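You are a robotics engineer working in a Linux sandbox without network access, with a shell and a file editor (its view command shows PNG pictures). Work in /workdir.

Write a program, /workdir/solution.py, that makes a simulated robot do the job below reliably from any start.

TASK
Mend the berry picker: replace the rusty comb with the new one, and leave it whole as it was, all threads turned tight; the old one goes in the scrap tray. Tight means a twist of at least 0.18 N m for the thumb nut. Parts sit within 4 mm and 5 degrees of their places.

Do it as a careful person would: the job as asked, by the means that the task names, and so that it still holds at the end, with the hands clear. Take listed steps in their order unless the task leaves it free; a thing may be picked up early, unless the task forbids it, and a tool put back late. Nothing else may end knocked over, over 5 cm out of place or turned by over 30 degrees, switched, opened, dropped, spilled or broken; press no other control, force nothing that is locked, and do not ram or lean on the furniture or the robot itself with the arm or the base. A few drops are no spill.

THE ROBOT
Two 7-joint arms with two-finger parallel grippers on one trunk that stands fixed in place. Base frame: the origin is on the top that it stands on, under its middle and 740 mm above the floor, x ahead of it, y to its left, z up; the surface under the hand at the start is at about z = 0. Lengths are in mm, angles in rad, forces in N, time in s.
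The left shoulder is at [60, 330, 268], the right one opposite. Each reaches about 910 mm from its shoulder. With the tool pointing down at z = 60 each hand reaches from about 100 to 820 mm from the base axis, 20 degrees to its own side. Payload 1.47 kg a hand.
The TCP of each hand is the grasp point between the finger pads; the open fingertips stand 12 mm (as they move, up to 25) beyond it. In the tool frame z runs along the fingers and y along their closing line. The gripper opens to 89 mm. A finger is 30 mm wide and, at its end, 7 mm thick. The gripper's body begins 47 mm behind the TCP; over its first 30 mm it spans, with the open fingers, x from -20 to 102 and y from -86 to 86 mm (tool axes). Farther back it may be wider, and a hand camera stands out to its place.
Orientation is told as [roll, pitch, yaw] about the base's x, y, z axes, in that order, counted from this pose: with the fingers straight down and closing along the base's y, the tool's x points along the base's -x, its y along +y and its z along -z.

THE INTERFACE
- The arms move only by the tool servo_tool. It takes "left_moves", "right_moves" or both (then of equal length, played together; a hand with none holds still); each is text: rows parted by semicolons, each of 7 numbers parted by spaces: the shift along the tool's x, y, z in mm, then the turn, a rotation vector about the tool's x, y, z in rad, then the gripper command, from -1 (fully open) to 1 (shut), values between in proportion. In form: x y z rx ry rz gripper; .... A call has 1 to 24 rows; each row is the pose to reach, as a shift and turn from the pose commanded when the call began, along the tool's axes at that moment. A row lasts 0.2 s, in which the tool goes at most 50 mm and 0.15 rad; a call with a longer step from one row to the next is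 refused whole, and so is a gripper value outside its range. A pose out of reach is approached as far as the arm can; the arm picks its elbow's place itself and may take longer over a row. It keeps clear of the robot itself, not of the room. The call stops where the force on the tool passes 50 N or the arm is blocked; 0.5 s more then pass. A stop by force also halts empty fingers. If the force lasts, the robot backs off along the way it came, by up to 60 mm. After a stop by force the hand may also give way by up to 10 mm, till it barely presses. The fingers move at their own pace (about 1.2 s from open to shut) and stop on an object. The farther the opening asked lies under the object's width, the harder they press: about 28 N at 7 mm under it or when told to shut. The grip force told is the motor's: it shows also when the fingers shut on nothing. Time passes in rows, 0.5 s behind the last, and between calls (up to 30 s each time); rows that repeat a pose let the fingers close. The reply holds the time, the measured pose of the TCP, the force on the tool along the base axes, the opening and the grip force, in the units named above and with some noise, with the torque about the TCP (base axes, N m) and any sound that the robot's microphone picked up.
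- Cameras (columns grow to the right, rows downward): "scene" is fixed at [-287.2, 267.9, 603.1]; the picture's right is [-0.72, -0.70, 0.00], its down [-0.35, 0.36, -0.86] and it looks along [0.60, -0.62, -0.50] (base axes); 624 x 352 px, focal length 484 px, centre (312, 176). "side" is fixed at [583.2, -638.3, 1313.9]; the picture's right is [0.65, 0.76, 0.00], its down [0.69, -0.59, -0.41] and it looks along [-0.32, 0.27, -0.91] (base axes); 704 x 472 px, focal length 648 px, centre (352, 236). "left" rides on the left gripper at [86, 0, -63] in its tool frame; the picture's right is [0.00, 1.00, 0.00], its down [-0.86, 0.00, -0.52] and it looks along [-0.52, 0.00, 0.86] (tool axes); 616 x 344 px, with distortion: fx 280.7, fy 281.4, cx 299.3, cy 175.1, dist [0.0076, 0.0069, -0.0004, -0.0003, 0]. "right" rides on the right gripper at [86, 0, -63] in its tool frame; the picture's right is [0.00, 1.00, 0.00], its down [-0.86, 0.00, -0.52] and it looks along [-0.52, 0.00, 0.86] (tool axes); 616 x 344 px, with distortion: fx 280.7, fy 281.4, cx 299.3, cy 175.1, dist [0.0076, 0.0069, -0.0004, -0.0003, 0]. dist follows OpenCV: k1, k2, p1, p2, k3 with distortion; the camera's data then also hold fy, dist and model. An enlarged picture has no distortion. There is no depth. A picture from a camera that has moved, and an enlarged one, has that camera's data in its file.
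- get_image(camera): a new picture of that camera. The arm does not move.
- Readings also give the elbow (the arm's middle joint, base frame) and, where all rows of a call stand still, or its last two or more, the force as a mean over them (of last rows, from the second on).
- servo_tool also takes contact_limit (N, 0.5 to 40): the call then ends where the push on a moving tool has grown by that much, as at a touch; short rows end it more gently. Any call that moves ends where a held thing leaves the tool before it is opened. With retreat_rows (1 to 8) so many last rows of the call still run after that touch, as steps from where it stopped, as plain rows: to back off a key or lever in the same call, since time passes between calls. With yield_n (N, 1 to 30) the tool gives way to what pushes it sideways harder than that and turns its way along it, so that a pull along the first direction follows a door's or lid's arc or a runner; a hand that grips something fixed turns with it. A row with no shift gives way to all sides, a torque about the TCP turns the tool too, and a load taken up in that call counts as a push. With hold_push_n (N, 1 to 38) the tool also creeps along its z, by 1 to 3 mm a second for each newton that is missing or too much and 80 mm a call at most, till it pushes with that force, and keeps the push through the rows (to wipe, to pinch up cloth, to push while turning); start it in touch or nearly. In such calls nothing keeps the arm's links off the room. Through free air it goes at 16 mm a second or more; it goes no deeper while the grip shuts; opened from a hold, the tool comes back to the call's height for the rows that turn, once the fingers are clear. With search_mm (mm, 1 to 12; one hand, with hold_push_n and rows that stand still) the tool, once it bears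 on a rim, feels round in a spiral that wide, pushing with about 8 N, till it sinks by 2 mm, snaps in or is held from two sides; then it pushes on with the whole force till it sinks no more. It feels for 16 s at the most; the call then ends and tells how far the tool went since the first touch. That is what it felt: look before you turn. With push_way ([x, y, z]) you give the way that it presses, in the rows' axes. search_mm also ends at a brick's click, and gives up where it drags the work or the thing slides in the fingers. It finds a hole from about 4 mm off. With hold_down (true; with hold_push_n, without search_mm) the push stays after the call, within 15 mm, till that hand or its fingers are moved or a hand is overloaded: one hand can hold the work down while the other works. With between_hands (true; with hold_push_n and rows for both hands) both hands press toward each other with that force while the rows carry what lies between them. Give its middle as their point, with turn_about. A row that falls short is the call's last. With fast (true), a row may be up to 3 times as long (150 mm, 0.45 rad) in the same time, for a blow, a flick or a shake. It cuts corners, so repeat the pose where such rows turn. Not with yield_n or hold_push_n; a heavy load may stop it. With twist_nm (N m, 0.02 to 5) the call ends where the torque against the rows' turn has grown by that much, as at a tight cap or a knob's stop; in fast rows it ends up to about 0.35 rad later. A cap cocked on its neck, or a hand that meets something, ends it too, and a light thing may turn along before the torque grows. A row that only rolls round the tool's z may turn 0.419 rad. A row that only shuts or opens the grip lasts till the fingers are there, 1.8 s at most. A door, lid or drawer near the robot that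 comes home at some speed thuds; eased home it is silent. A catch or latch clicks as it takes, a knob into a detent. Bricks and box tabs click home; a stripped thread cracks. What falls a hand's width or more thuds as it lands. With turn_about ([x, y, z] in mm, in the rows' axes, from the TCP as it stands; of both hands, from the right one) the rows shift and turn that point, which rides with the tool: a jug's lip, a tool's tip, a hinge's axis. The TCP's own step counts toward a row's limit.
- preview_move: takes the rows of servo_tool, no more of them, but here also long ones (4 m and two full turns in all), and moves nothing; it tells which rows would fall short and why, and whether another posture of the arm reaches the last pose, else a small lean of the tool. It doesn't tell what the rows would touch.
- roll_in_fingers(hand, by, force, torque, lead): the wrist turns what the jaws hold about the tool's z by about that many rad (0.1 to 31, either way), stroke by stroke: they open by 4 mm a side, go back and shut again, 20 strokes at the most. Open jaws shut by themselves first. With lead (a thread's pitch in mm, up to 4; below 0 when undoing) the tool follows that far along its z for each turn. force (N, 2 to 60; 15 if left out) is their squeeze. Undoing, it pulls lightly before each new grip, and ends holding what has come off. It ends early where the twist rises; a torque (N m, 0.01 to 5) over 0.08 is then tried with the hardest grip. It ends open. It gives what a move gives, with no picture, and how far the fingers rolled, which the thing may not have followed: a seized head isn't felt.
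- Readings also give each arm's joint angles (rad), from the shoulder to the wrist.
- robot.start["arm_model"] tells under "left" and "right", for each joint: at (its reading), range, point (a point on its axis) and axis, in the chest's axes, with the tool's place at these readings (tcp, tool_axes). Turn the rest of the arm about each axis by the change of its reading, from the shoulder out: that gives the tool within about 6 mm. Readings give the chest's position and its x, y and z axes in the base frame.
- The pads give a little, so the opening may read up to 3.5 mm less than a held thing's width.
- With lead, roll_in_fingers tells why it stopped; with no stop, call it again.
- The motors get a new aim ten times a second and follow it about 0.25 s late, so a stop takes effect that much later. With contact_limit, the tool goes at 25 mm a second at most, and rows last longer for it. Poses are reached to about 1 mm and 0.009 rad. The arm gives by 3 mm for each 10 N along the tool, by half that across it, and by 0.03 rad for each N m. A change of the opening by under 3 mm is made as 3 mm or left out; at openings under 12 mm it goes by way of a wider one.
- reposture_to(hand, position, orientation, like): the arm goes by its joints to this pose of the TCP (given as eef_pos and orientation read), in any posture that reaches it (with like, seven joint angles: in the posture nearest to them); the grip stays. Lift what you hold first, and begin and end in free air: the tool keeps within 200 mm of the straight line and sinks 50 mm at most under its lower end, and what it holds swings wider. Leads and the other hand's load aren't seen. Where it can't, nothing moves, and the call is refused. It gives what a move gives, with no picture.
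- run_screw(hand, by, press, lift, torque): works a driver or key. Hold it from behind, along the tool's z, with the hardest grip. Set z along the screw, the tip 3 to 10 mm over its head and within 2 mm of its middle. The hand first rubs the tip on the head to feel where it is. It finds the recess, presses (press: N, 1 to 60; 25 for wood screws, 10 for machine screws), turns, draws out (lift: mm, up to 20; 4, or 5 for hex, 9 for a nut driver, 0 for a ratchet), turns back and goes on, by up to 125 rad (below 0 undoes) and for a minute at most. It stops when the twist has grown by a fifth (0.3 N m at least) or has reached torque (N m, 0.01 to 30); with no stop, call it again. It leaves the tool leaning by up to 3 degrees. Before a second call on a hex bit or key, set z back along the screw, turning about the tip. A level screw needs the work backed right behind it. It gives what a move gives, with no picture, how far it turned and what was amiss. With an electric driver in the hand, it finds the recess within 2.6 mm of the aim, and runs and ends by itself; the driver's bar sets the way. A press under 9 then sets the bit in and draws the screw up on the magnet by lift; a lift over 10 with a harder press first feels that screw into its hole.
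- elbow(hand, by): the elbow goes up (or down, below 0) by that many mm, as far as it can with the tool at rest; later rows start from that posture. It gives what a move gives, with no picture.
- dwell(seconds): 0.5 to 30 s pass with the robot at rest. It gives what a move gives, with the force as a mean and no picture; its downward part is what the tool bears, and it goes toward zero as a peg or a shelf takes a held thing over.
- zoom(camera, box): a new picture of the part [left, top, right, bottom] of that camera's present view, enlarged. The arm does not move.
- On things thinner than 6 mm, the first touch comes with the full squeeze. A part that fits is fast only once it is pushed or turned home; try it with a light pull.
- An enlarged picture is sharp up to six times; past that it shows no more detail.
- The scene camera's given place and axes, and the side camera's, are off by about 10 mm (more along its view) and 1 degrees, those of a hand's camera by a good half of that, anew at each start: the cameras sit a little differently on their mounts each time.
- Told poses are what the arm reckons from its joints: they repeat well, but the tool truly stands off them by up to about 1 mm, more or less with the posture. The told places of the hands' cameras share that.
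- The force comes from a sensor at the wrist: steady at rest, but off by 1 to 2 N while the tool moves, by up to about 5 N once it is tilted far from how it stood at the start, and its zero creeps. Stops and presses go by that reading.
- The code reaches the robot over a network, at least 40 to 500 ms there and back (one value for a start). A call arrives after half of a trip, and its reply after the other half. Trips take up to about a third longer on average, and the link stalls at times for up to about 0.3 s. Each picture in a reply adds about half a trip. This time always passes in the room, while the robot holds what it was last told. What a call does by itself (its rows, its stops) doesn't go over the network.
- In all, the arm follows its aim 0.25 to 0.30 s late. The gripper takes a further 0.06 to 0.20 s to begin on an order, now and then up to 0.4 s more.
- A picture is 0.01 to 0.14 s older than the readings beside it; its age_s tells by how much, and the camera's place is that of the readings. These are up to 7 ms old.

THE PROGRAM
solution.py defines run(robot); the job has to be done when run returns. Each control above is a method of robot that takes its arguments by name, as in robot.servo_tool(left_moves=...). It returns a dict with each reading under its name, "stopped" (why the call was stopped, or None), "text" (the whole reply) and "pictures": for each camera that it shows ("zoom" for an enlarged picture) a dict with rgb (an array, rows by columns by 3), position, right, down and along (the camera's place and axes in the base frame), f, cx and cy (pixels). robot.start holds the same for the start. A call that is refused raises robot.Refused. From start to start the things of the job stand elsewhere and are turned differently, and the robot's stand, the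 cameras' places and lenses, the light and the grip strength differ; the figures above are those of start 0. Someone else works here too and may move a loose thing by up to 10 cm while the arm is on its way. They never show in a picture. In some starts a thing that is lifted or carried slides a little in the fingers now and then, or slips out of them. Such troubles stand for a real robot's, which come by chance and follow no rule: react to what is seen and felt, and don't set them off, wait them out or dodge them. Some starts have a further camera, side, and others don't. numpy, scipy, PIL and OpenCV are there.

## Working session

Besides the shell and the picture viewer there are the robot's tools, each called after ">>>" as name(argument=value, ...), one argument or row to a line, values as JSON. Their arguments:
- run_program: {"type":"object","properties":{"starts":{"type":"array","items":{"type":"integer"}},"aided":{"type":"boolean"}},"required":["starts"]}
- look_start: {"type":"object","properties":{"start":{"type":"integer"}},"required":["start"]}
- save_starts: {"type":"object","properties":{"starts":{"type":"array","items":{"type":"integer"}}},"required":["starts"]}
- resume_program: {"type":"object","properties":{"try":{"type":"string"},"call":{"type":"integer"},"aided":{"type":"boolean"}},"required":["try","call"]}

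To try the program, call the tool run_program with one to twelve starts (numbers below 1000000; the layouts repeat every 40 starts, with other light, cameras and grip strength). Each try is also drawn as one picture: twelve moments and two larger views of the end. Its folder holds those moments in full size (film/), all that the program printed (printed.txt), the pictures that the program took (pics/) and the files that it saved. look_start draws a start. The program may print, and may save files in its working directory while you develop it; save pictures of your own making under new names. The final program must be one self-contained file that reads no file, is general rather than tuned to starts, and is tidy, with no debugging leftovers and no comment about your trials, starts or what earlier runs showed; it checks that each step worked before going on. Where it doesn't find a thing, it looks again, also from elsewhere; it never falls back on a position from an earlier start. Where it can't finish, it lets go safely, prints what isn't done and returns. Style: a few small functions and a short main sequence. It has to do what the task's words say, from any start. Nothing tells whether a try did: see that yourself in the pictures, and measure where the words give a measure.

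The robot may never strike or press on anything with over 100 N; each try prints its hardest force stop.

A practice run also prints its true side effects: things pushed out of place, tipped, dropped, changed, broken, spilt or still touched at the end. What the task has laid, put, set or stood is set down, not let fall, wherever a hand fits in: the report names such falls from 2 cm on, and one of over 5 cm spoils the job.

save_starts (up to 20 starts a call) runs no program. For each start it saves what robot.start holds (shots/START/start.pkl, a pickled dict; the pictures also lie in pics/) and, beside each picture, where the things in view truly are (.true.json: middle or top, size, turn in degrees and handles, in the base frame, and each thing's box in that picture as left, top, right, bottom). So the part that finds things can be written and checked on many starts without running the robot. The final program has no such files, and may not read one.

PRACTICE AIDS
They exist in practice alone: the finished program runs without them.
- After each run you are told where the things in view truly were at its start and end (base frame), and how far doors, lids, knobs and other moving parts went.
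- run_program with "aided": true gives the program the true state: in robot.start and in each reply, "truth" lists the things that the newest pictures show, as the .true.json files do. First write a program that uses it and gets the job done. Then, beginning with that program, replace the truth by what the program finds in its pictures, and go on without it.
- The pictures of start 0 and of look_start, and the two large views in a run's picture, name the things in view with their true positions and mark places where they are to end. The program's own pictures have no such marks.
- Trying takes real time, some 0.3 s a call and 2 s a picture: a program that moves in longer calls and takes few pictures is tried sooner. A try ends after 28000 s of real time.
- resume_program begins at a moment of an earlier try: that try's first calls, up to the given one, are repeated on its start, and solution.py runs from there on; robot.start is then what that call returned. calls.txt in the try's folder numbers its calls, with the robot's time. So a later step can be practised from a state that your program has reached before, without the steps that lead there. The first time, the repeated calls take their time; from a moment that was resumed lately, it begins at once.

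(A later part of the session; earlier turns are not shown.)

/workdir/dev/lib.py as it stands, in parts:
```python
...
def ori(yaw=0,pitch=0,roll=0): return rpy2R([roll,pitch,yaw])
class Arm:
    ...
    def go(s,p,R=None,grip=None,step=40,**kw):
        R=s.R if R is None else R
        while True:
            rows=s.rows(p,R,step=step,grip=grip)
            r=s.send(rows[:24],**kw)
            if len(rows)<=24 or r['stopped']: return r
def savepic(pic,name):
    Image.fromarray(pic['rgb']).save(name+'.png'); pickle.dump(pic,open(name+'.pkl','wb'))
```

>>> run_program(
  starts=[0],
  aided=true,
)

```text
start 0: the program ran to its end; ended at 22 s after 21 calls; force stops 0; side effects: none; picture: runs/004_start0/film.png
truly, at the start (base frame, mm): new comb middle [307.0, -287.0, 7.0], turned -89.0 degrees; picker hood middle [215.0, -100.0, 51.0], turned -90.0 degrees; picker handle middle [217.0, -100.0, 106.0], turned -90.0 degrees; thumb nut middle [170.0, -54.0, 92.0], turned -90.0 degrees; thumb nut middle [170.0, -146.0, 92.0], turned -90.0 degrees; rusty comb middle [128.0, -100.0, 19.0], turned -90.0 degrees; scrap tray top [222.0, -539.0, 4.0], turned -76.0 degrees; picker leaflet middle [541.0, -199.0, 133.0], turned -86.0 degrees; berry punnet middle [570.0, 200.0, 35.0], turned -90.0 degrees; scrap tray middle [222.0, -539.0, 11.0], turned -76.0 degrees; picker sole middle [215.0, -100.0, 49.0], turned -90.0 degrees; berry punnet middle [570.0, -700.0, 35.0], turned -90.0 degrees
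truly, at the end (base frame, mm): new comb middle [307.0, -287.0, 7.0], turned -89.0 degrees; picker hood middle [215.0, -100.0, 51.0], turned -90.0 degrees; picker handle middle [217.0, -100.0, 106.0], turned -90.0 degrees; thumb nut middle [170.0, -54.0, 92.0], turned -90.0 degrees; thumb nut middle [170.0, -146.0, 92.0], turned -90.0 degrees; rusty comb middle [128.0, -100.0, 19.0], turned -90.0 degrees; scrap tray top [222.0, -539.0, 4.0], turned -76.0 degrees; picker sole middle [215.0, -100.0, 49.0], turned -90.0 degrees; picker leaflet middle [541.0, -199.0, 133.0], turned -86.0 degrees; scrap tray middle [222.0, -539.0, 11.0], turned -76.0 degrees; berry punnet middle [570.0, 200.0, 35.0], turned -90.0 degrees
83]
chest position: [0.0, 0.1, 268.1]
chest axes: [[1.0, 0.0, 0.0], [0.0, 1.0, 0.0], [0.0, 0.0, 1.0]]
time_s: 13.9
left_eef_pos: [400.5, 150.1, 349.9]
left_orientation: [0.0, 0.0, 0.002]
left_force: [0.0, 0.3, 0.1]
left_ft_torque: [-0.04, -0.02, 0.0]
left_width: 88.7
left_finger_force: 0.1
left_joint angles: [0.215, -0.323, 0.223, 2.009, 0.072, 1.449, -2.721]
left_elbow: [13.9, 328.0, 562.1]
right_eef_pos: [207.7, -100.3, 229.6]
right_orientation: [0.004, 0.248, 0.0]
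right_force: [-0.1, 0.1, 0.4]
right_ft_torque: [-0.01, -0.03, 0.0]
right_width: 88.7
right_finger_force: 0.1
right_joint angles: [-0.648, -1.318, 0.922, 2.416, 0.888, 2.019, 3.058]
right_elbow: [-134.8, -130.0, 372.0]
right hand out of reach, approached as far as the arm can: row 3 (row 3: the arm would meet the robot's body; short by 15.0 mm and 0.122 rad)
right joints allow a turn about the tool's z of: [0.0, -6.283]
chest position: [0.0, 0.1, 268.1]
chest axes: [[1.0, 0.0, 0.0], [0.0, 1.0, 0.0], [0.0, 0.0, 1.0]]
time_s: 18.4
left_eef_pos: [400.5, 150.2, 349.9]
left_orientation: [0.0, 0.0, 0.002]
left_force: [0.0, 0.2, -0.1]
left_ft_torque: [-0.02, -0.02, 0.0]
left_width: 88.7
left_finger_force: 0.0
left_joint angles: [0.215, -0.323, 0.223, 2.009, 0.072, 1.449, -2.721]
left_elbow: [13.9, 328.0, 562.1]
right_eef_pos: [214.7, -99.7, 200.5]
right_orientation: [0.002, 0.0, 1.569]
right_force: [0.4, -0.1, 0.6]
right_ft_torque: [0.02, 0.08, 0.01]
right_width: 88.7
right_finger_force: 0.1
right_joint angles: [-0.23, -1.218, 0.911, 2.618, 0.834, 1.562, 1.747]
right_elbow: [-186.8, -229.1, 400.1]
right joints allow a turn about the tool's z of: [1.571, -6.283]
chest position: [0.0, 0.1, 268.1]
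chest axes: [[1.0, 0.0, 0.0], [0.0, 1.0, 0.0], [0.0, 0.0, 1.0]]
time_s: 21.0
left_eef_pos: [400.4, 150.1, 349.9]
left_orientation: [0.0, 0.0, 0.002]
left_force: [-0.3, -0.1, -0.2]
left_ft_torque: [0.02, -0.05, 0.0]
left_width: 88.7
left_finger_force: 0.1
left_joint angles: [0.215, -0.323, 0.223, 2.011, 0.072, 1.449, -2.721]
left_elbow: [13.9, 328.0, 562.1]
right_eef_pos: [215.8, -200.0, 159.9]
right_orientation: [-0.002, -0.405, 1.571]
right_force: [-0.2, 0.0, 0.4]
right_ft_torque: [-0.03, -0.01, -0.04]
right_width: 88.7
right_finger_force: 0.1
right_joint angles: [-0.197, -1.374, 0.431, 3.082, 0.826, 1.504, 1.356]
right_elbow: [-207.9, -254.0, 372.1]
right joints allow a turn about the tool's z of: [0.873, -5.76]
chest position: [0.0, 0.1, 268.1]
chest axes: [[1.0, 0.0, 0.0], [0.0, 1.0, 0.0], [0.0, 0.0, 1.0]]
```

```bash
cd /workdir; ls -R runs/004_start0 | head -80; cat runs/004_start0/calls.txt; cat runs/004_start0/printed.txt | head -90
```

```text
runs/004_start0:
calls.txt
film
film.png
leaf.pkl
leaf.png
pics
printed.txt
solution.py
v0.pkl
v0.png
v1.pkl
v1.png
v2.pkl
v2.png
v3.pkl
v3.png
z_leaf0.pkl
z_leaf0.png
z_leaf1.pkl
z_leaf1.png
z_leaf2.pkl
z_leaf2.png
z_leaf3.pkl
z_leaf3.png
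z_leaf_scene.pkl
z_leaf_scene.png
z_pick_scene.pkl
z_pick_scene.png
zv0.pkl
zv0.png
zv1.pkl
zv1.png
zv2.pkl
zv2.png
zv3.pkl
zv3.png

runs/004_start0/film:
00_0s.png
01_0s.png
02_6s.png
03_6s.png
04_6s.png
05_11s.png
06_11s.png
07_18s.png
08_18s.png
09_18s.png
10_22s.png
11_22s.png

runs/004_start0/pics:
000_left.json
000_left.png
000_right.json
000_right.png
000_scene.json
000_scene.png
000_side.json
000_side.png
001_zoom.json
001_zoom.png
002_zoom.json
002_zoom.png
006_right.json
006_right.png
007_zoom.json
007_zoom.png
008_zoom.json
008_zoom.png
009_zoom.json
009_zoom.png
010_zoom.json
010_zoom.png
013_right.json
013_right.png
014_zoom.json
014_zoom.png
016_right.json
1 0.2 s zoom
2 0.8 s zoom
3 3.2 s servo_tool
4 5.6 s servo_tool
5 5.9 s get_image
6 6.5 s zoom
7 7.2 s zoom
8 7.8 s zoom
9 8.4 s zoom
10 10.9 s servo_tool
11 11.2 s get_image
12 11.8 s zoom
13 13.9 s servo_tool
14 14.2 s get_image
15 14.8 s zoom
16 18.4 s servo_tool
17 18.7 s get_image
18 19.3 s zoom
19 21.0 s servo_tool
20 21.4 s get_image
21 21.9 s zoom
dict_keys(['stopped', 'text', 'time_s', 'left_eef_pos', 'left_orientation', 'left_force', 'left_ft_torque', 'left_width', 'left_finger_force', 'left_joint angles', 'left_elbow', 'right_eef_pos', 'right_orientation', 'right_force', 'right_ft_torque', 'right_width', 'right_finger_force', 'right_joint angles', 'right_elbow', 'chest position', 'chest axes', 'truth', 'pictures', 'arm_model'])
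1.68 times; it has an f, cx and cy of its own
{'position': array([-287.2,  267.9,  603.1]), 'right': array([-0.7172, -0.6968,  0.    ]), 'down': array([-0.3509,  0.3612, -0.8639]), 'along': array([ 0.602 , -0.6197, -0.5036]), 'f': 810.5, 'cx': 523.0, 'cy': 211.2, 'age_s': 0.04} (352, 624, 3)
time_s: 3.2
left_eef_pos: [400.3, 150.6, 349.8]
left_orientation: [-0.002, 0.0, 0.002]
left_force: [0.1, 0.2, 0.1]
left_ft_torque: [-0.03, 0.01, 0.0]
left_width: 88.7
left_finger_force: 0.1
left_joint angles: [0.215, -0.325, 0.222, 2.012, 0.072, 1.447, -2.723]
left_elbow: [13.0, 328.0, 561.9]
right_eef_pos: [383.8, -475.5, 350.8]
right_orientation: [0.002, 0.002, -0.002]
right_force: [-0.3, 0.0, -0.2]
right_ft_torque: [-0.01, -0.03, 0.0]
right_width: 88.7
right_finger_force: 0.2
right_joint angles: [-1.052, -0.48, 0.476, 2.086, 0.215, 1.492, 2.503]
right_elbow: [33.9, -235.9, 549.0]
left joints allow a turn about the tool's z of: [0.349, -6.283]
chest position: [0.0, 0.1, 268.1]
chest axes: [[1.0, 0.0001, 0.0], [-0.0001, 1.0, 0.0], [0.0, 0.0, 1.0]] []
time_s: 5.6
left_eef_pos: [400.5, 150.2, 349.9]
left_orientation: [0.0, 0.0, 0.002]
left_force: [0.0, 0.3, 0.0]
left_ft_torque: [-0.05, -0.01, 0.0]
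left_width: 88.7
left_finger_force: 0.1
left_joint angles: [0.215, -0.323, 0.223, 2.009, 0.072, 1.449, -2.721]
left_elbow: [13.9, 328.0, 562.1]
right_eef_pos: [399.5, -199.1, 329.4]
right_orientation: [-0.005, -0.248, 0.003]
right_force: [0.4, 0.8, 0.0]
right_ft_torque: [-0.1, 0.02, -0.03]
right_width: 88.7
right_finger_force: 0.1
right_joint angles: [-0.759, -0.96, 0.768, 2.3, 0.656, 1.384, 2.92]
right_elbow: [-72.8, -153.0, 466.9]
right joints allow a turn about the tool's z of: [0.524, -6.283]
chest position: [0.0, 0.1, 268.1]
chest axes: [[1.0, 0.0, 0.0], [0.0, 1.0, 0.0], [0.0, 0.0, 1.0]]
time_s: 10.9
left_eef_pos: [400.5, 150.2, 349.9]
left_orientation: [0.0, 0.0, 0.002]
left_force: [-0.1, 0.2, 0.2]
left_ft_torque: [-0.03, -0.03, 0.0]
left_width: 88.7
left_finger_force: 0.0
left_joint angles: [0.215, -0.323, 0.223, 2.009, 0.072, 1.449, -2.721]
left_elbow: [13.9, 328.0, 562.1]
right_eef_pos: [215.1, -100.5, 260.4]
right_orientation: [0.0, 0.496, 0.002]
right_force: [-0.5, -0.2, 0.2]
right_ft_torque: [0.01, -0.05, 0.0]
right_width: 88.7
right_finger_force: 0.1
right_joint angles: [-0.902, -1.185, 0.995, 2.211, 0.82, 2.239, 2.953]
right_elbow: [-67.1, -97.9, 405.0]
right joints allow a turn about the tool's z of: [0.0, -6.283]
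chest position: [0.0, 0.1, 268.1]
chest axes: [[1.0, 0.0, 0.0], [0.0, 1.0, 0.0], [0.0, 0.0, 1.0]]
time_s: 13.9
left_eef_pos: [400.5, 150.1, 349.9]
left_orientation: [0.0, 0.0, 0.002]
left_force: [0.0, 0.3, 0.1]
left_ft_torque: [-0.04, -0.02, 0.0]
left_width: 88.7
left_finger_force: 0.1
left_joint angles: [0.215, -0.323, 0.223, 2.009, 0.072, 1.449, -2.721]
left_elbow: [13.9, 328.0, 562.1]
right_eef_pos: [207.7, -100.3, 229.6]
right_orientation: [0.004, 0.248, 0.0]
right_force: [-0.1, 0.1, 0.4]
right_ft_torque: [-0.01, -0.03, 0.0]
right_width: 88.7
right_finger_force: 0.1
right_joint angles: [-0.648, -1.318, 0.922, 2.416, 0.888, 2.019, 3.058]
right_elbow: [-134.8, -130.0, 372.0]
right hand out of reach, approached as far as the arm can: row 3 (row 3: the arm would meet the robot's body; short by 15.0 mm and 0.122 rad)
right joints allow a turn about the tool's z of: [0.0, -6.283]
chest position: [0.0, 0.1, 268.1]
chest axes: [[1.0, 0.0, 0.0], [0.0, 1.0, 0.0], [0.0, 0.0, 1.0]]
time_s: 18.4
left_eef_pos: [400.5, 150.2, 349.9]
left_orientation: [0.0, 0.0, 0.002]
left_force: [0.0, 0.2, -0.1]
left_ft_torque: [-0.02, -0.02, 0.0]
left_width: 88.7
```

View /workdir/runs/004_start0/film.png

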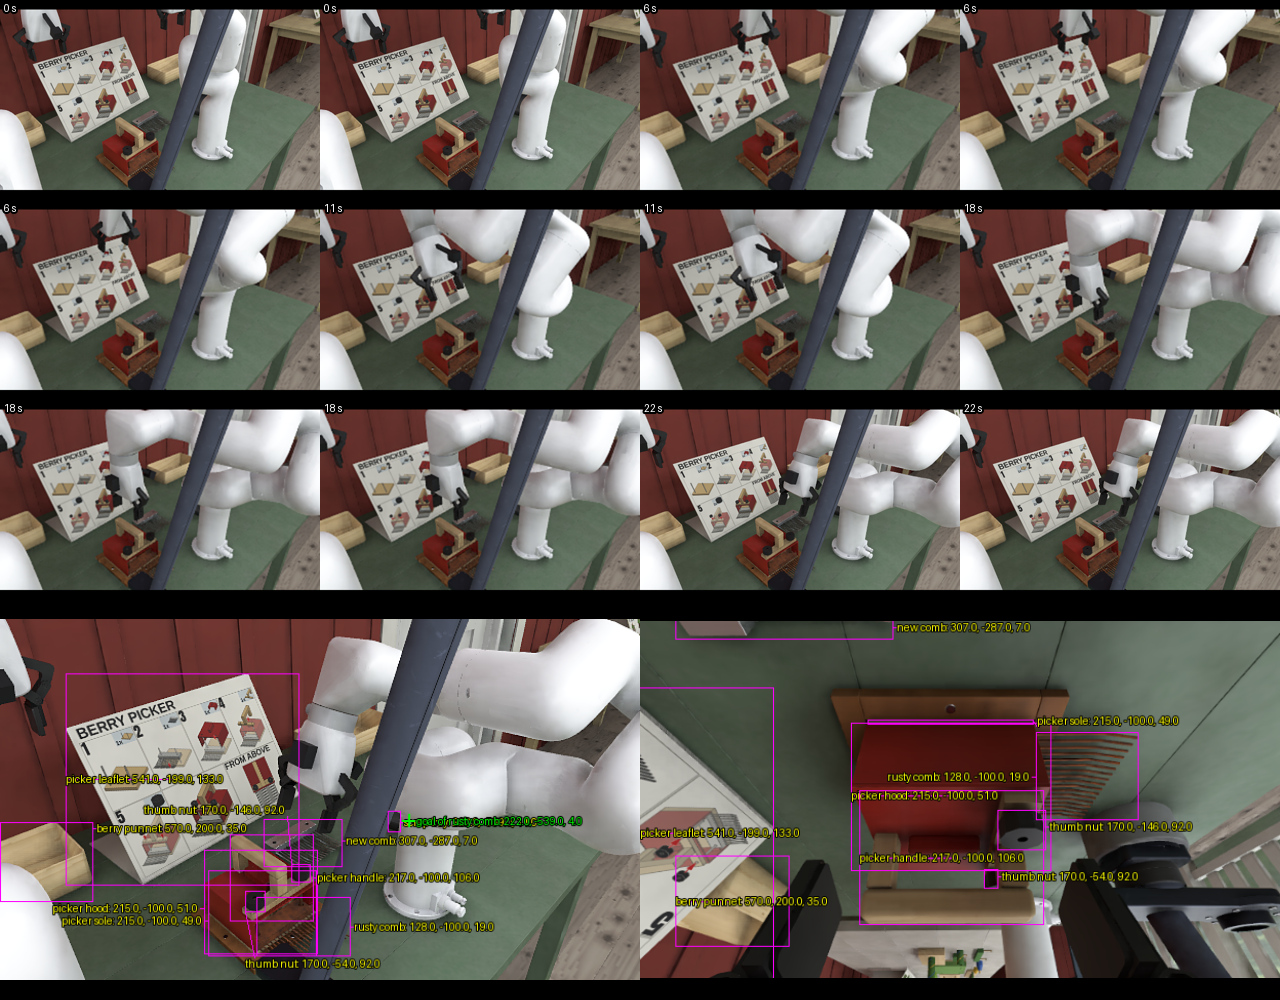

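```bash
cd /workdir; cat > dev/mont.py <<'E'
import sys
from PIL import Image
def mont(files,out,cols=2,scale=1,rot=0):
    ims=[Image.open(f).convert('RGB') for f in files]
    if rot: ims=[i.rotate(rot) for i in ims]
    ims=[i.resize((int(i.width*scale),int(i.height*scale)),Image.LANCZOS) for i in ims]
    w=max(i.width for i in ims);h=max(i.height for i in ims)
    M=Image.new('RGB',(w*cols,h*((len(ims)+cols-1)//cols)))
    for k,i in enumerate(ims): M.paste(i,((k%cols)*w,(k//cols)*h))
    M.save(out)
if __name__=='__main__':
    mont(sys.argv[4:],sys.argv[1],int(sys.argv[2]),float(sys.argv[3]))
E
cd runs/004_start0; python3 -c "
import sys; sys.path.insert(0,'/workdir/dev')
from mont import mont
mont(['z_leaf3.png','z_leaf2.png','z_leaf1.png','z_leaf0.png'],'/tmp/a.png',2,1.3,180)
mont(['v0.png','zv0.png','v1.png','zv1.png','v2.png','zv2.png','v3.png','zv3.png'],'/tmp/b.png',2,1.2)
"
```

```text
(no output)
```

View /tmp/a.png

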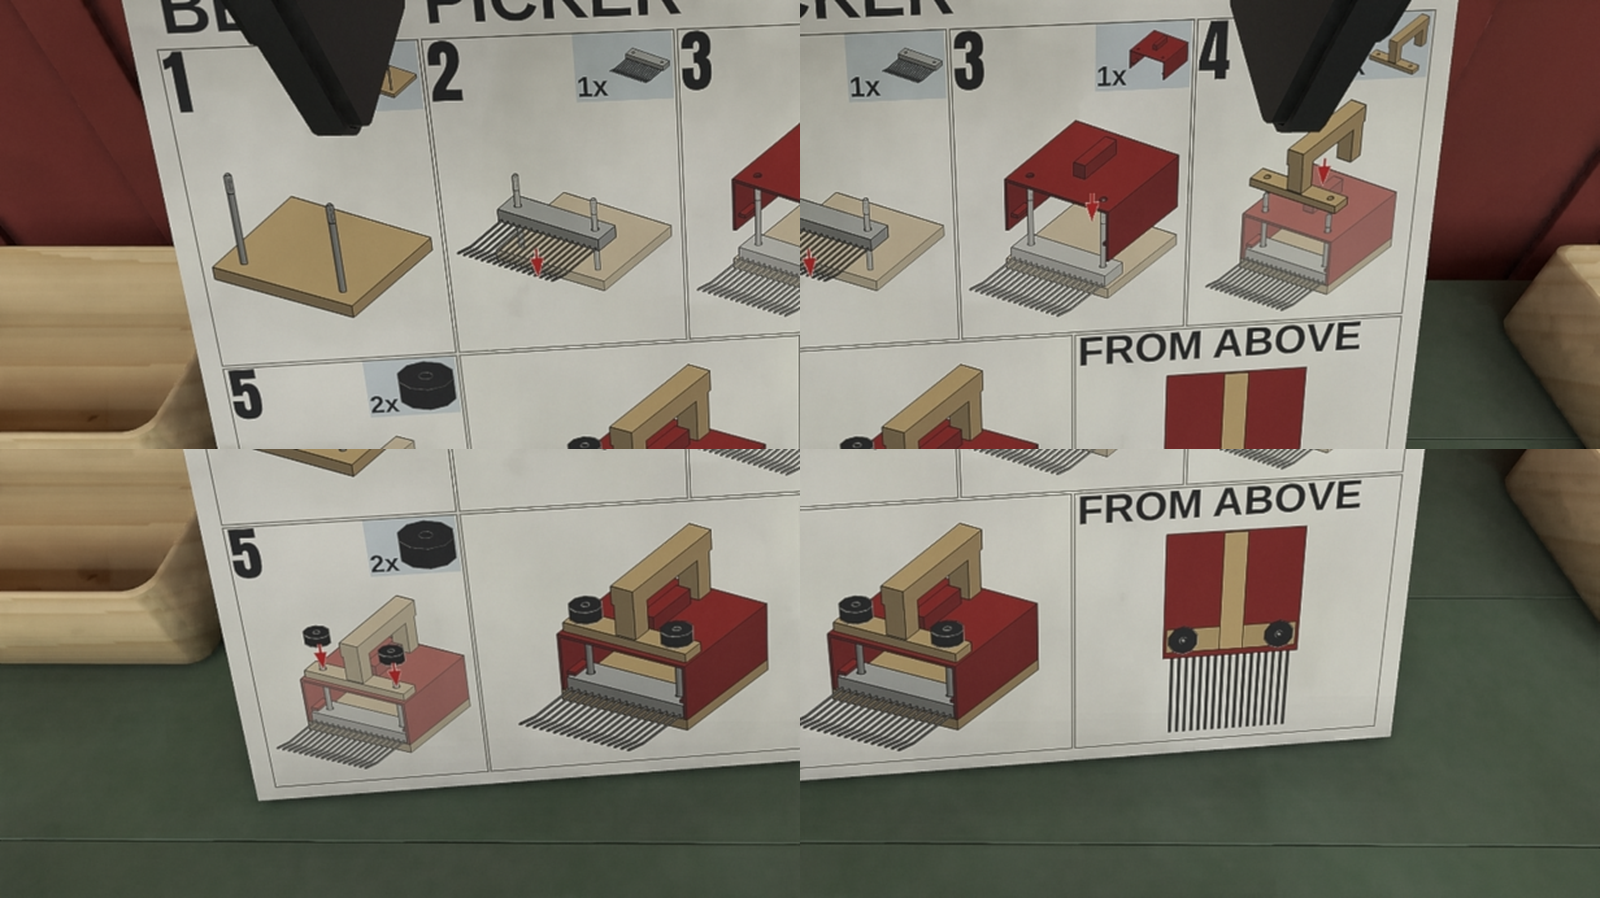

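View /tmp/b.png

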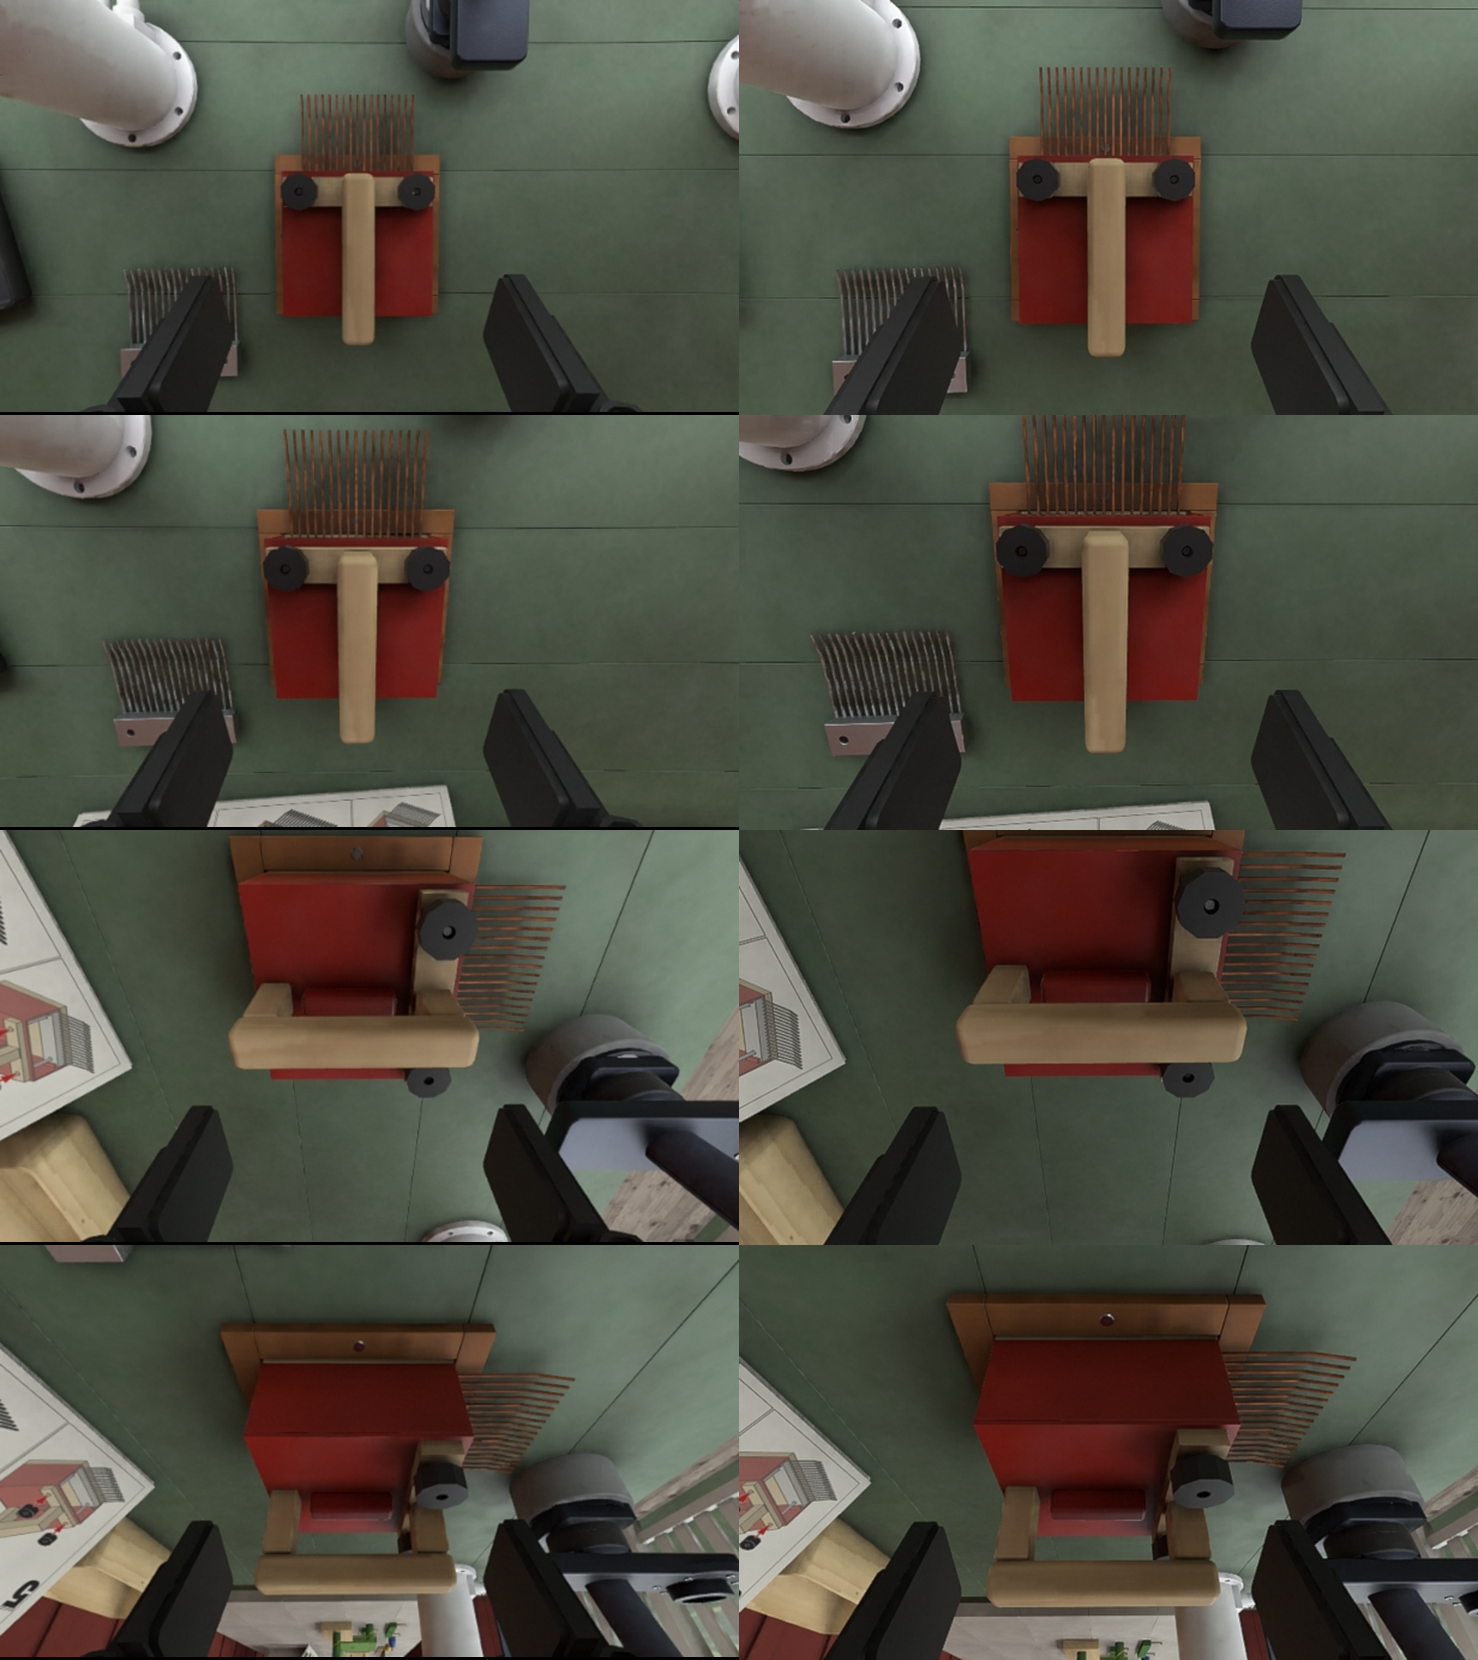

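```bash
cd /workdir; python3 - <<'E'
import pickle
from PIL import Image
M=Image.new('RGB',(312*5,176*8))
for s in range(40):
    d=pickle.load(open(f'shots/{s}/start.pkl','rb'))
    M.paste(Image.fromarray(d['pictures']['scene']['rgb']).resize((312,176)),((s%5)*312,(s//5)*176))
    if s<40: 
        p=d['pictures']; print(s,p['scene']['position'],p['scene']['rgb'].shape[:2],p['scene']['f'],'|',p['right']['rgb'].shape[:2],p['right']['f'],p['right'].get('fy'),p['right']['cx'],p['right']['cy'],p['right'].get('dist'),(p['right']['position']-d['right_eef_pos']).round(0)) if s<12 else 0
M.save('/tmp/a.png')
E
cat dev/lib.py > solution.py; cat >> solution.py <<'E'
def run(robot):
    L=Arm(robot,'left'); Rr=Arm(robot,'right')
    r=L.go([400,200,350])
    r=Rr.go([330,-200,300],ori(0,0))
    # left camera looks level along -y at the right hand
    Rl=Rot.from_euler('z',-np.pi/2).as_matrix()@ori(0,-1.0)
    L.last=r
    r=L.go([300,60,230],Rl); print(r['text'])
    def shot(n):
        r=robot.get_image(camera='left'); savepic(r['pictures']['left'],n)
        r=robot.zoom(camera='left',box=[130,20,470,210]); savepic(r['pictures']['zoom'],'z'+n)
        print(n,Rr.last['right_width'],Rr.last['right_eef_pos'],Rr.last['right_orientation'])
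    Rr.last=r
    Rr.go([300,-200,200],ori(0,0)); shot('g0')
    Rr.go([300,-200,200],ori(1.5708,0)); shot('g1')
    Rr.go(Rr.p,grip=0.3); robot.dwell(seconds=1); Rr.last=robot.dwell(seconds=1); shot('g2')
    Rr.go(Rr.p,grip=1); robot.dwell(seconds=1); Rr.last=robot.dwell(seconds=1); shot('g3')
    Rr.go([300,-200,200],ori(0,0),grip=0.3); shot('g4')
    for g in (-1,-0.5,0,0.2,0.4,0.6,1):
        Rr.go([330,-420,50],ori(0,0),grip=g); Rr.last=robot.dwell(seconds=1)
        r=Rr.go([330,-420,0],step=5,contact_limit=3)
        print(g,r['right_width'],r['right_eef_pos'],r['right_force'],r['stopped'])
        Rr.go([330,-420,50])
    print(r['text'])
E
```

```text
0 [-287.2  267.9  603.1] (352, 624) 483.6 | (344, 616) 280.7 281.4 299.3 175.1 [ 0.0076  0.0069 -0.0004 -0.0003  0.    ] [-87.   0.  63.]
1 [101.5 872.5 644.1] (352, 624) 483.6 | (344, 616) 280.7 281.4 299.3 175.1 [ 0.0076  0.0069 -0.0004 -0.0003  0.    ] [-86.  -0.  64.]
2 [-48.8 169.  861.6] (352, 624) 465.1 | (344, 616) 280.7 281.4 299.3 175.1 [ 0.0076  0.0069 -0.0004 -0.0003  0.    ] [-86.   0.  63.]
3 [-245.5 -340.1  820. ] (352, 624) 357.8 | (344, 616) 280.7 281.4 299.3 175.1 [ 0.0076  0.0069 -0.0004 -0.0003  0.    ] [-87.   1.  63.]
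4 [ 42.6 840.6 603.8] (352, 624) 483.6 | (344, 616) 280.7 281.4 299.3 175.1 [ 0.0076  0.0069 -0.0004 -0.0003  0.    ] [-86.  -0.  64.]
5 [137.8 778.8 721.1] (352, 624) 483.6 | (344, 616) 280.7 281.4 299.3 175.1 [ 0.0076  0.0069 -0.0004 -0.0003  0.    ] [-86.   0.  63.]
6 [-101.6 -245.2  879. ] (352, 624) 339.6 | (344, 616) 280.7 281.4 299.3 175.1 [ 0.0076  0.0069 -0.0004 -0.0003  0.    ] [-87.  -1.  64.]
7 [ 99.9 757.3 633.5] (352, 624) 466.7 | (344, 616) 280.7 281.4 299.3 175.1 [ 0.0076  0.0069 -0.0004 -0.0003  0.    ] [-86.  -0.  64.]
8 [-242.   386.   358.1] (352, 624) 483.6 | (344, 616) 280.7 281.4 299.3 175.1 [ 0.0076  0.0069 -0.0004 -0.0003  0.    ] [-86.  -0.  63.]
9 [-186.9 -312.   879.9] (352, 624) 398.5 | (344, 616) 280.7 281.4 299.3 175.1 [ 0.0076  0.0069 -0.0004 -0.0003  0.    ] [-86.   0.  63.]
10 [ 608.9 -402.9  704.9] (352, 624) 373.1 | (344, 616) 280.7 281.4 299.3 175.1 [ 0.0076  0.0069 -0.0004 -0.0003  0.    ] [-86.  -0.  63.]
11 [-144.7 -315.3  890. ] (352, 624) 387.8 | (344, 616) 280.7 281.4 299.3 175.1 [ 0.0076  0.0069 -0.0004 -0.0003  0.    ] [-87.  -0.  64.]
```

>>> run_program(
  starts=[0],
  aided=true,
)

```text
start 0: the program ran to its end; ended at 85 s after 50 calls; force stops 1, the hardest at 50 N; side effects: none; picture: runs/005_start0/film.png
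truly, at the start (base frame, mm): new comb middle [307.0, -287.0, 7.0], turned -89.0 degrees; picker hood middle [215.0, -100.0, 51.0], turned -90.0 degrees; picker handle middle [217.0, -100.0, 106.0], turned -90.0 degrees; thumb nut middle [170.0, -54.0, 92.0], turned -90.0 degrees; thumb nut middle [170.0, -146.0, 92.0], turned -90.0 degrees; rusty comb middle [128.0, -100.0, 19.0], turned -90.0 degrees; scrap tray top [222.0, -539.0, 4.0], turned -76.0 degrees; picker leaflet middle [541.0, -199.0, 133.0], turned -86.0 degrees; berry punnet middle [570.0, 200.0, 35.0], turned -90.0 degrees; scrap tray middle [222.0, -539.0, 11.0], turned -76.0 degrees; picker sole middle [215.0, -100.0, 49.0], turned -90.0 degrees; berry punnet middle [570.0, -700.0, 35.0], turned -90.0 degrees
truly, at the end (base frame, mm): new comb middle [307.0, -287.0, 7.0], turned -89.0 degrees; picker hood middle [215.0, -100.0, 51.0], turned -90.0 degrees; picker handle middle [217.0, -100.0, 106.0], turned -90.0 degrees; thumb nut middle [170.0, -54.0, 92.0], turned -90.0 degrees; thumb nut middle [170.0, -146.0, 92.0], turned -90.0 degrees; rusty comb middle [128.0, -100.0, 19.0], turned -90.0 degrees; scrap tray top [222.0, -539.0, 4.0], turned -76.0 degrees; scrap tray middle [222.0, -539.0, 11.0], turned -76.0 degrees; picker leaflet middle [541.0, -199.0, 133.0], turned -86.0 degrees; picker sole middle [215.0, -100.0, 49.0], turned -90.0 degrees; berry punnet middle [570.0, 200.0, 35.0], turned -90.0 degrees; berry punnet middle [570.0, -700.0, 35.0], turned -90.0 degrees
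9.2, 200.1] [0.005, -0.004, 1.571]
g4 30.8 [300.0, -200.4, 200.3] [0.0, -0.002, 0.003]
-1 89.3 [329.7, -421.3, 12.2] [-0.9, 0.8, 4.7] stopped in row 10 (right hand): the force on the tool changed by as much as was asked; the commanded pose now lies on the row's line, as far along as the tool got
-0.5 58.0 [331.0, -420.2, 21.4] [-2.5, 1.3, 9.5] stopped in row 9 (right hand): the force on the tool changed by as much as was asked; the commanded pose now lies on the row's line, as far along as the tool got
0 38.0 [330.9, -421.2, 24.4] [-0.3, 0.6, 4.7] stopped in row 7 (right hand): the force on the tool changed by as much as was asked; the commanded pose now lies on the row's line, as far along as the tool got
0.2 36.0 [330.3, -420.4, 24.5] [0.4, 0.5, 1.5] stopped in row 8 (right hand): the force on the tool changed by as much as was asked; the commanded pose now lies on the row's line, as far along as the tool got
0.4 26.8 [329.7, -420.2, 25.2] [-0.3, 0.5, 2.2] stopped in row 7 (right hand): the force on the tool changed by as much as was asked; the commanded pose now lies on the row's line, as far along as the tool got
0.6 18.0 [329.6, -419.9, 25.4] [-0.1, 0.0, 0.7] stopped in row 7 (right hand): the force on the tool changed by as much as was asked; the commanded pose now lies on the row's line, as far along as the tool got
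1 0.0 [329.7, -421.0, 24.3] [-0.2, 0.1, 1.5] stopped in row 7 (right hand): the force on the tool passed its limit at 50 N (the readings are from after the stop); the commanded pose is now the measured one
time_s: 83.4
left_eef_pos: [312.9, 78.0, 246.4]
left_orientation: [-0.151, -0.881, -1.259]
left_force: [0.0, -0.9, -1.9]
left_ft_torque: [-0.11, 0.0, 0.05]
left_width: 88.7
left_finger_force: 0.1
left_joint angles: [1.759, -2.016, -1.227, 2.82, -1.354, 1.211, -3.06]
left_elbow: [159.0, 587.9, 157.8]
right_eef_pos: [329.7, -421.0, 24.3]
right_orientation: [0.002, 0.0, 0.0]
right_force: [-0.2, 0.1, 1.5]
right_ft_torque: [0.02, 0.01, 0.0]
right_width: 0.0
right_finger_force: 22.7
right_joint angles: [-1.361, -0.248, 1.182, 2.878, 0.588, 0.426, 2.405]
right_elbow: [97.0, -267.9, 556.9]
right joints allow a turn about the tool's z of: [0.698, -5.76]
chest position: [0.0, 0.1, 268.1]
chest axes: [[1.0, 0.0, 0.0], [0.0, 1.0, 0.0], [0.0, 0.0, 1.0]]
stops so far: 1, the hardest at 50 N
stopped in row 7 (right hand): the force on the tool passed its limit at 50 N (the readings are from after the stop); the commanded pose is now the measured one
```

View /tmp/a.png

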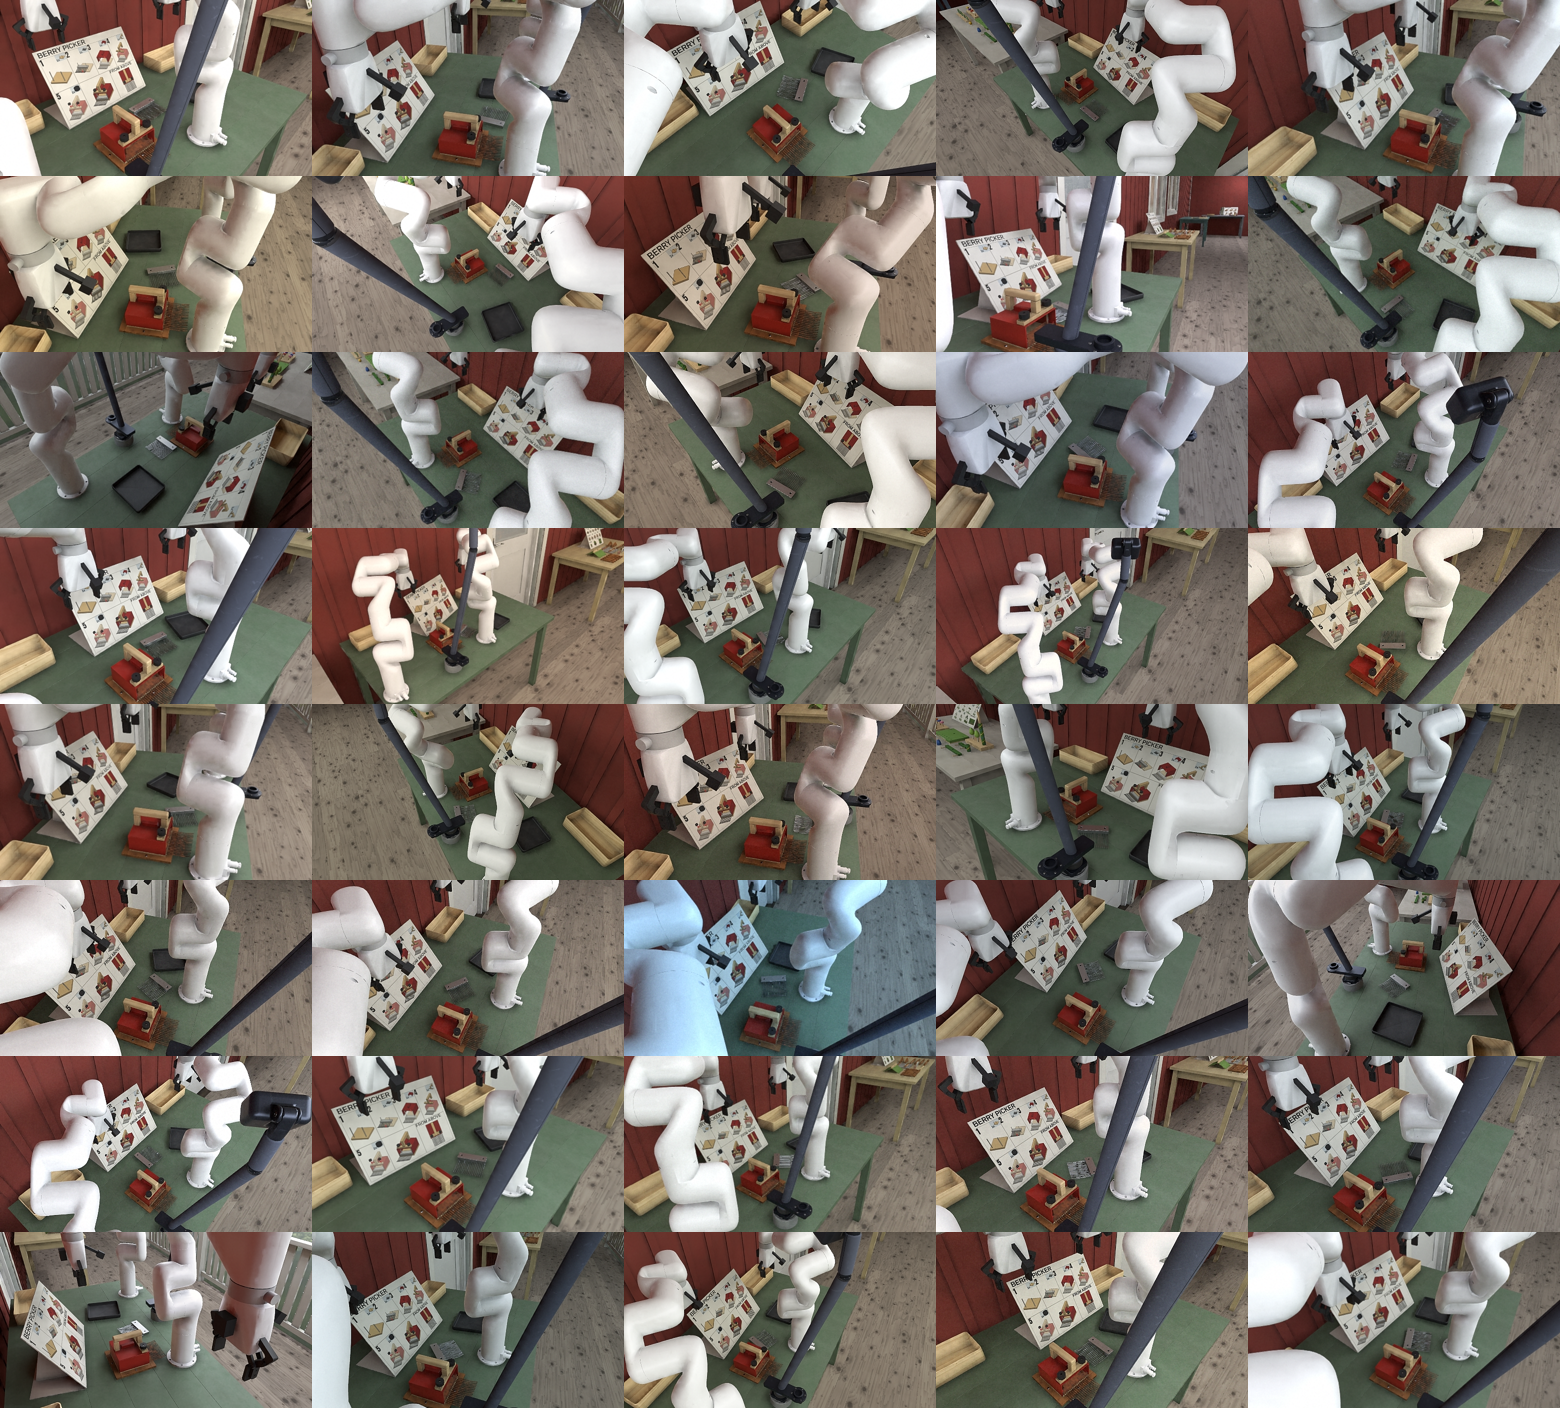

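```bash
cd /workdir/runs/005_start0; python3 -c "
import sys; sys.path.insert(0,'/workdir/dev')
from mont import mont
mont(['g0.png','g1.png','g2.png','g4.png'],'/tmp/a.png',2,1.3,180)
"; grep -E '^g[0-9]' printed.txt; head -22 printed.txt
```

```text
g0 88.7 [300.8, -201.0, 200.0] [-0.005, -0.006, 0.0]
g1 88.7 [300.1, -199.2, 200.4] [0.005, -0.004, 1.573]
g2 30.8 [299.9, -199.2, 200.2] [0.005, -0.004, 1.571]
g3 0.0 [299.9, -199.2, 200.1] [0.005, -0.004, 1.571]
g4 30.8 [300.0, -200.4, 200.3] [0.0, -0.002, 0.003]
time_s: 9.3
left_eef_pos: [313.3, 78.7, 246.2]
left_orientation: [-0.15, -0.881, -1.257]
left_force: [-0.1, -0.8, -1.6]
left_ft_torque: [-0.08, 0.0, 0.06]
left_width: 88.7
left_finger_force: 0.1
left_joint angles: [1.758, -2.019, -1.227, 2.82, -1.354, 1.213, -3.061]
left_elbow: [159.0, 588.0, 157.0]
left hand out of reach, approached as far as the arm can: row 12 (row 12: joint 2, 7 at its end (1 is at the shoulder); short by 11.0 mm and 0.105 rad)
right_eef_pos: [329.3, -200.1, 299.3]
right_orientation: [0.002, 0.002, -0.002]
right_force: [0.1, 0.2, -0.1]
right_ft_torque: [-0.02, 0.03, 0.0]
right_width: 88.7
right_finger_force: 0.2
right_joint angles: [-0.789, -1.04, 0.763, 2.332, 0.642, 1.676, 2.88]
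right_elbow: [-79.2, -139.1, 449.0]
left joints allow a turn about the tool's z of: [0.0, -6.283]
chest position: [0.0, 0.1, 268.1]
chest axes: [[1.0, 0.0, 0.0], [0.0, 1.0, 0.0], [0.0, 0.0, 1.0]]
g0 88.7 [300.8, -201.0, 200.0] [-0.005, -0.006, 0.0]
```

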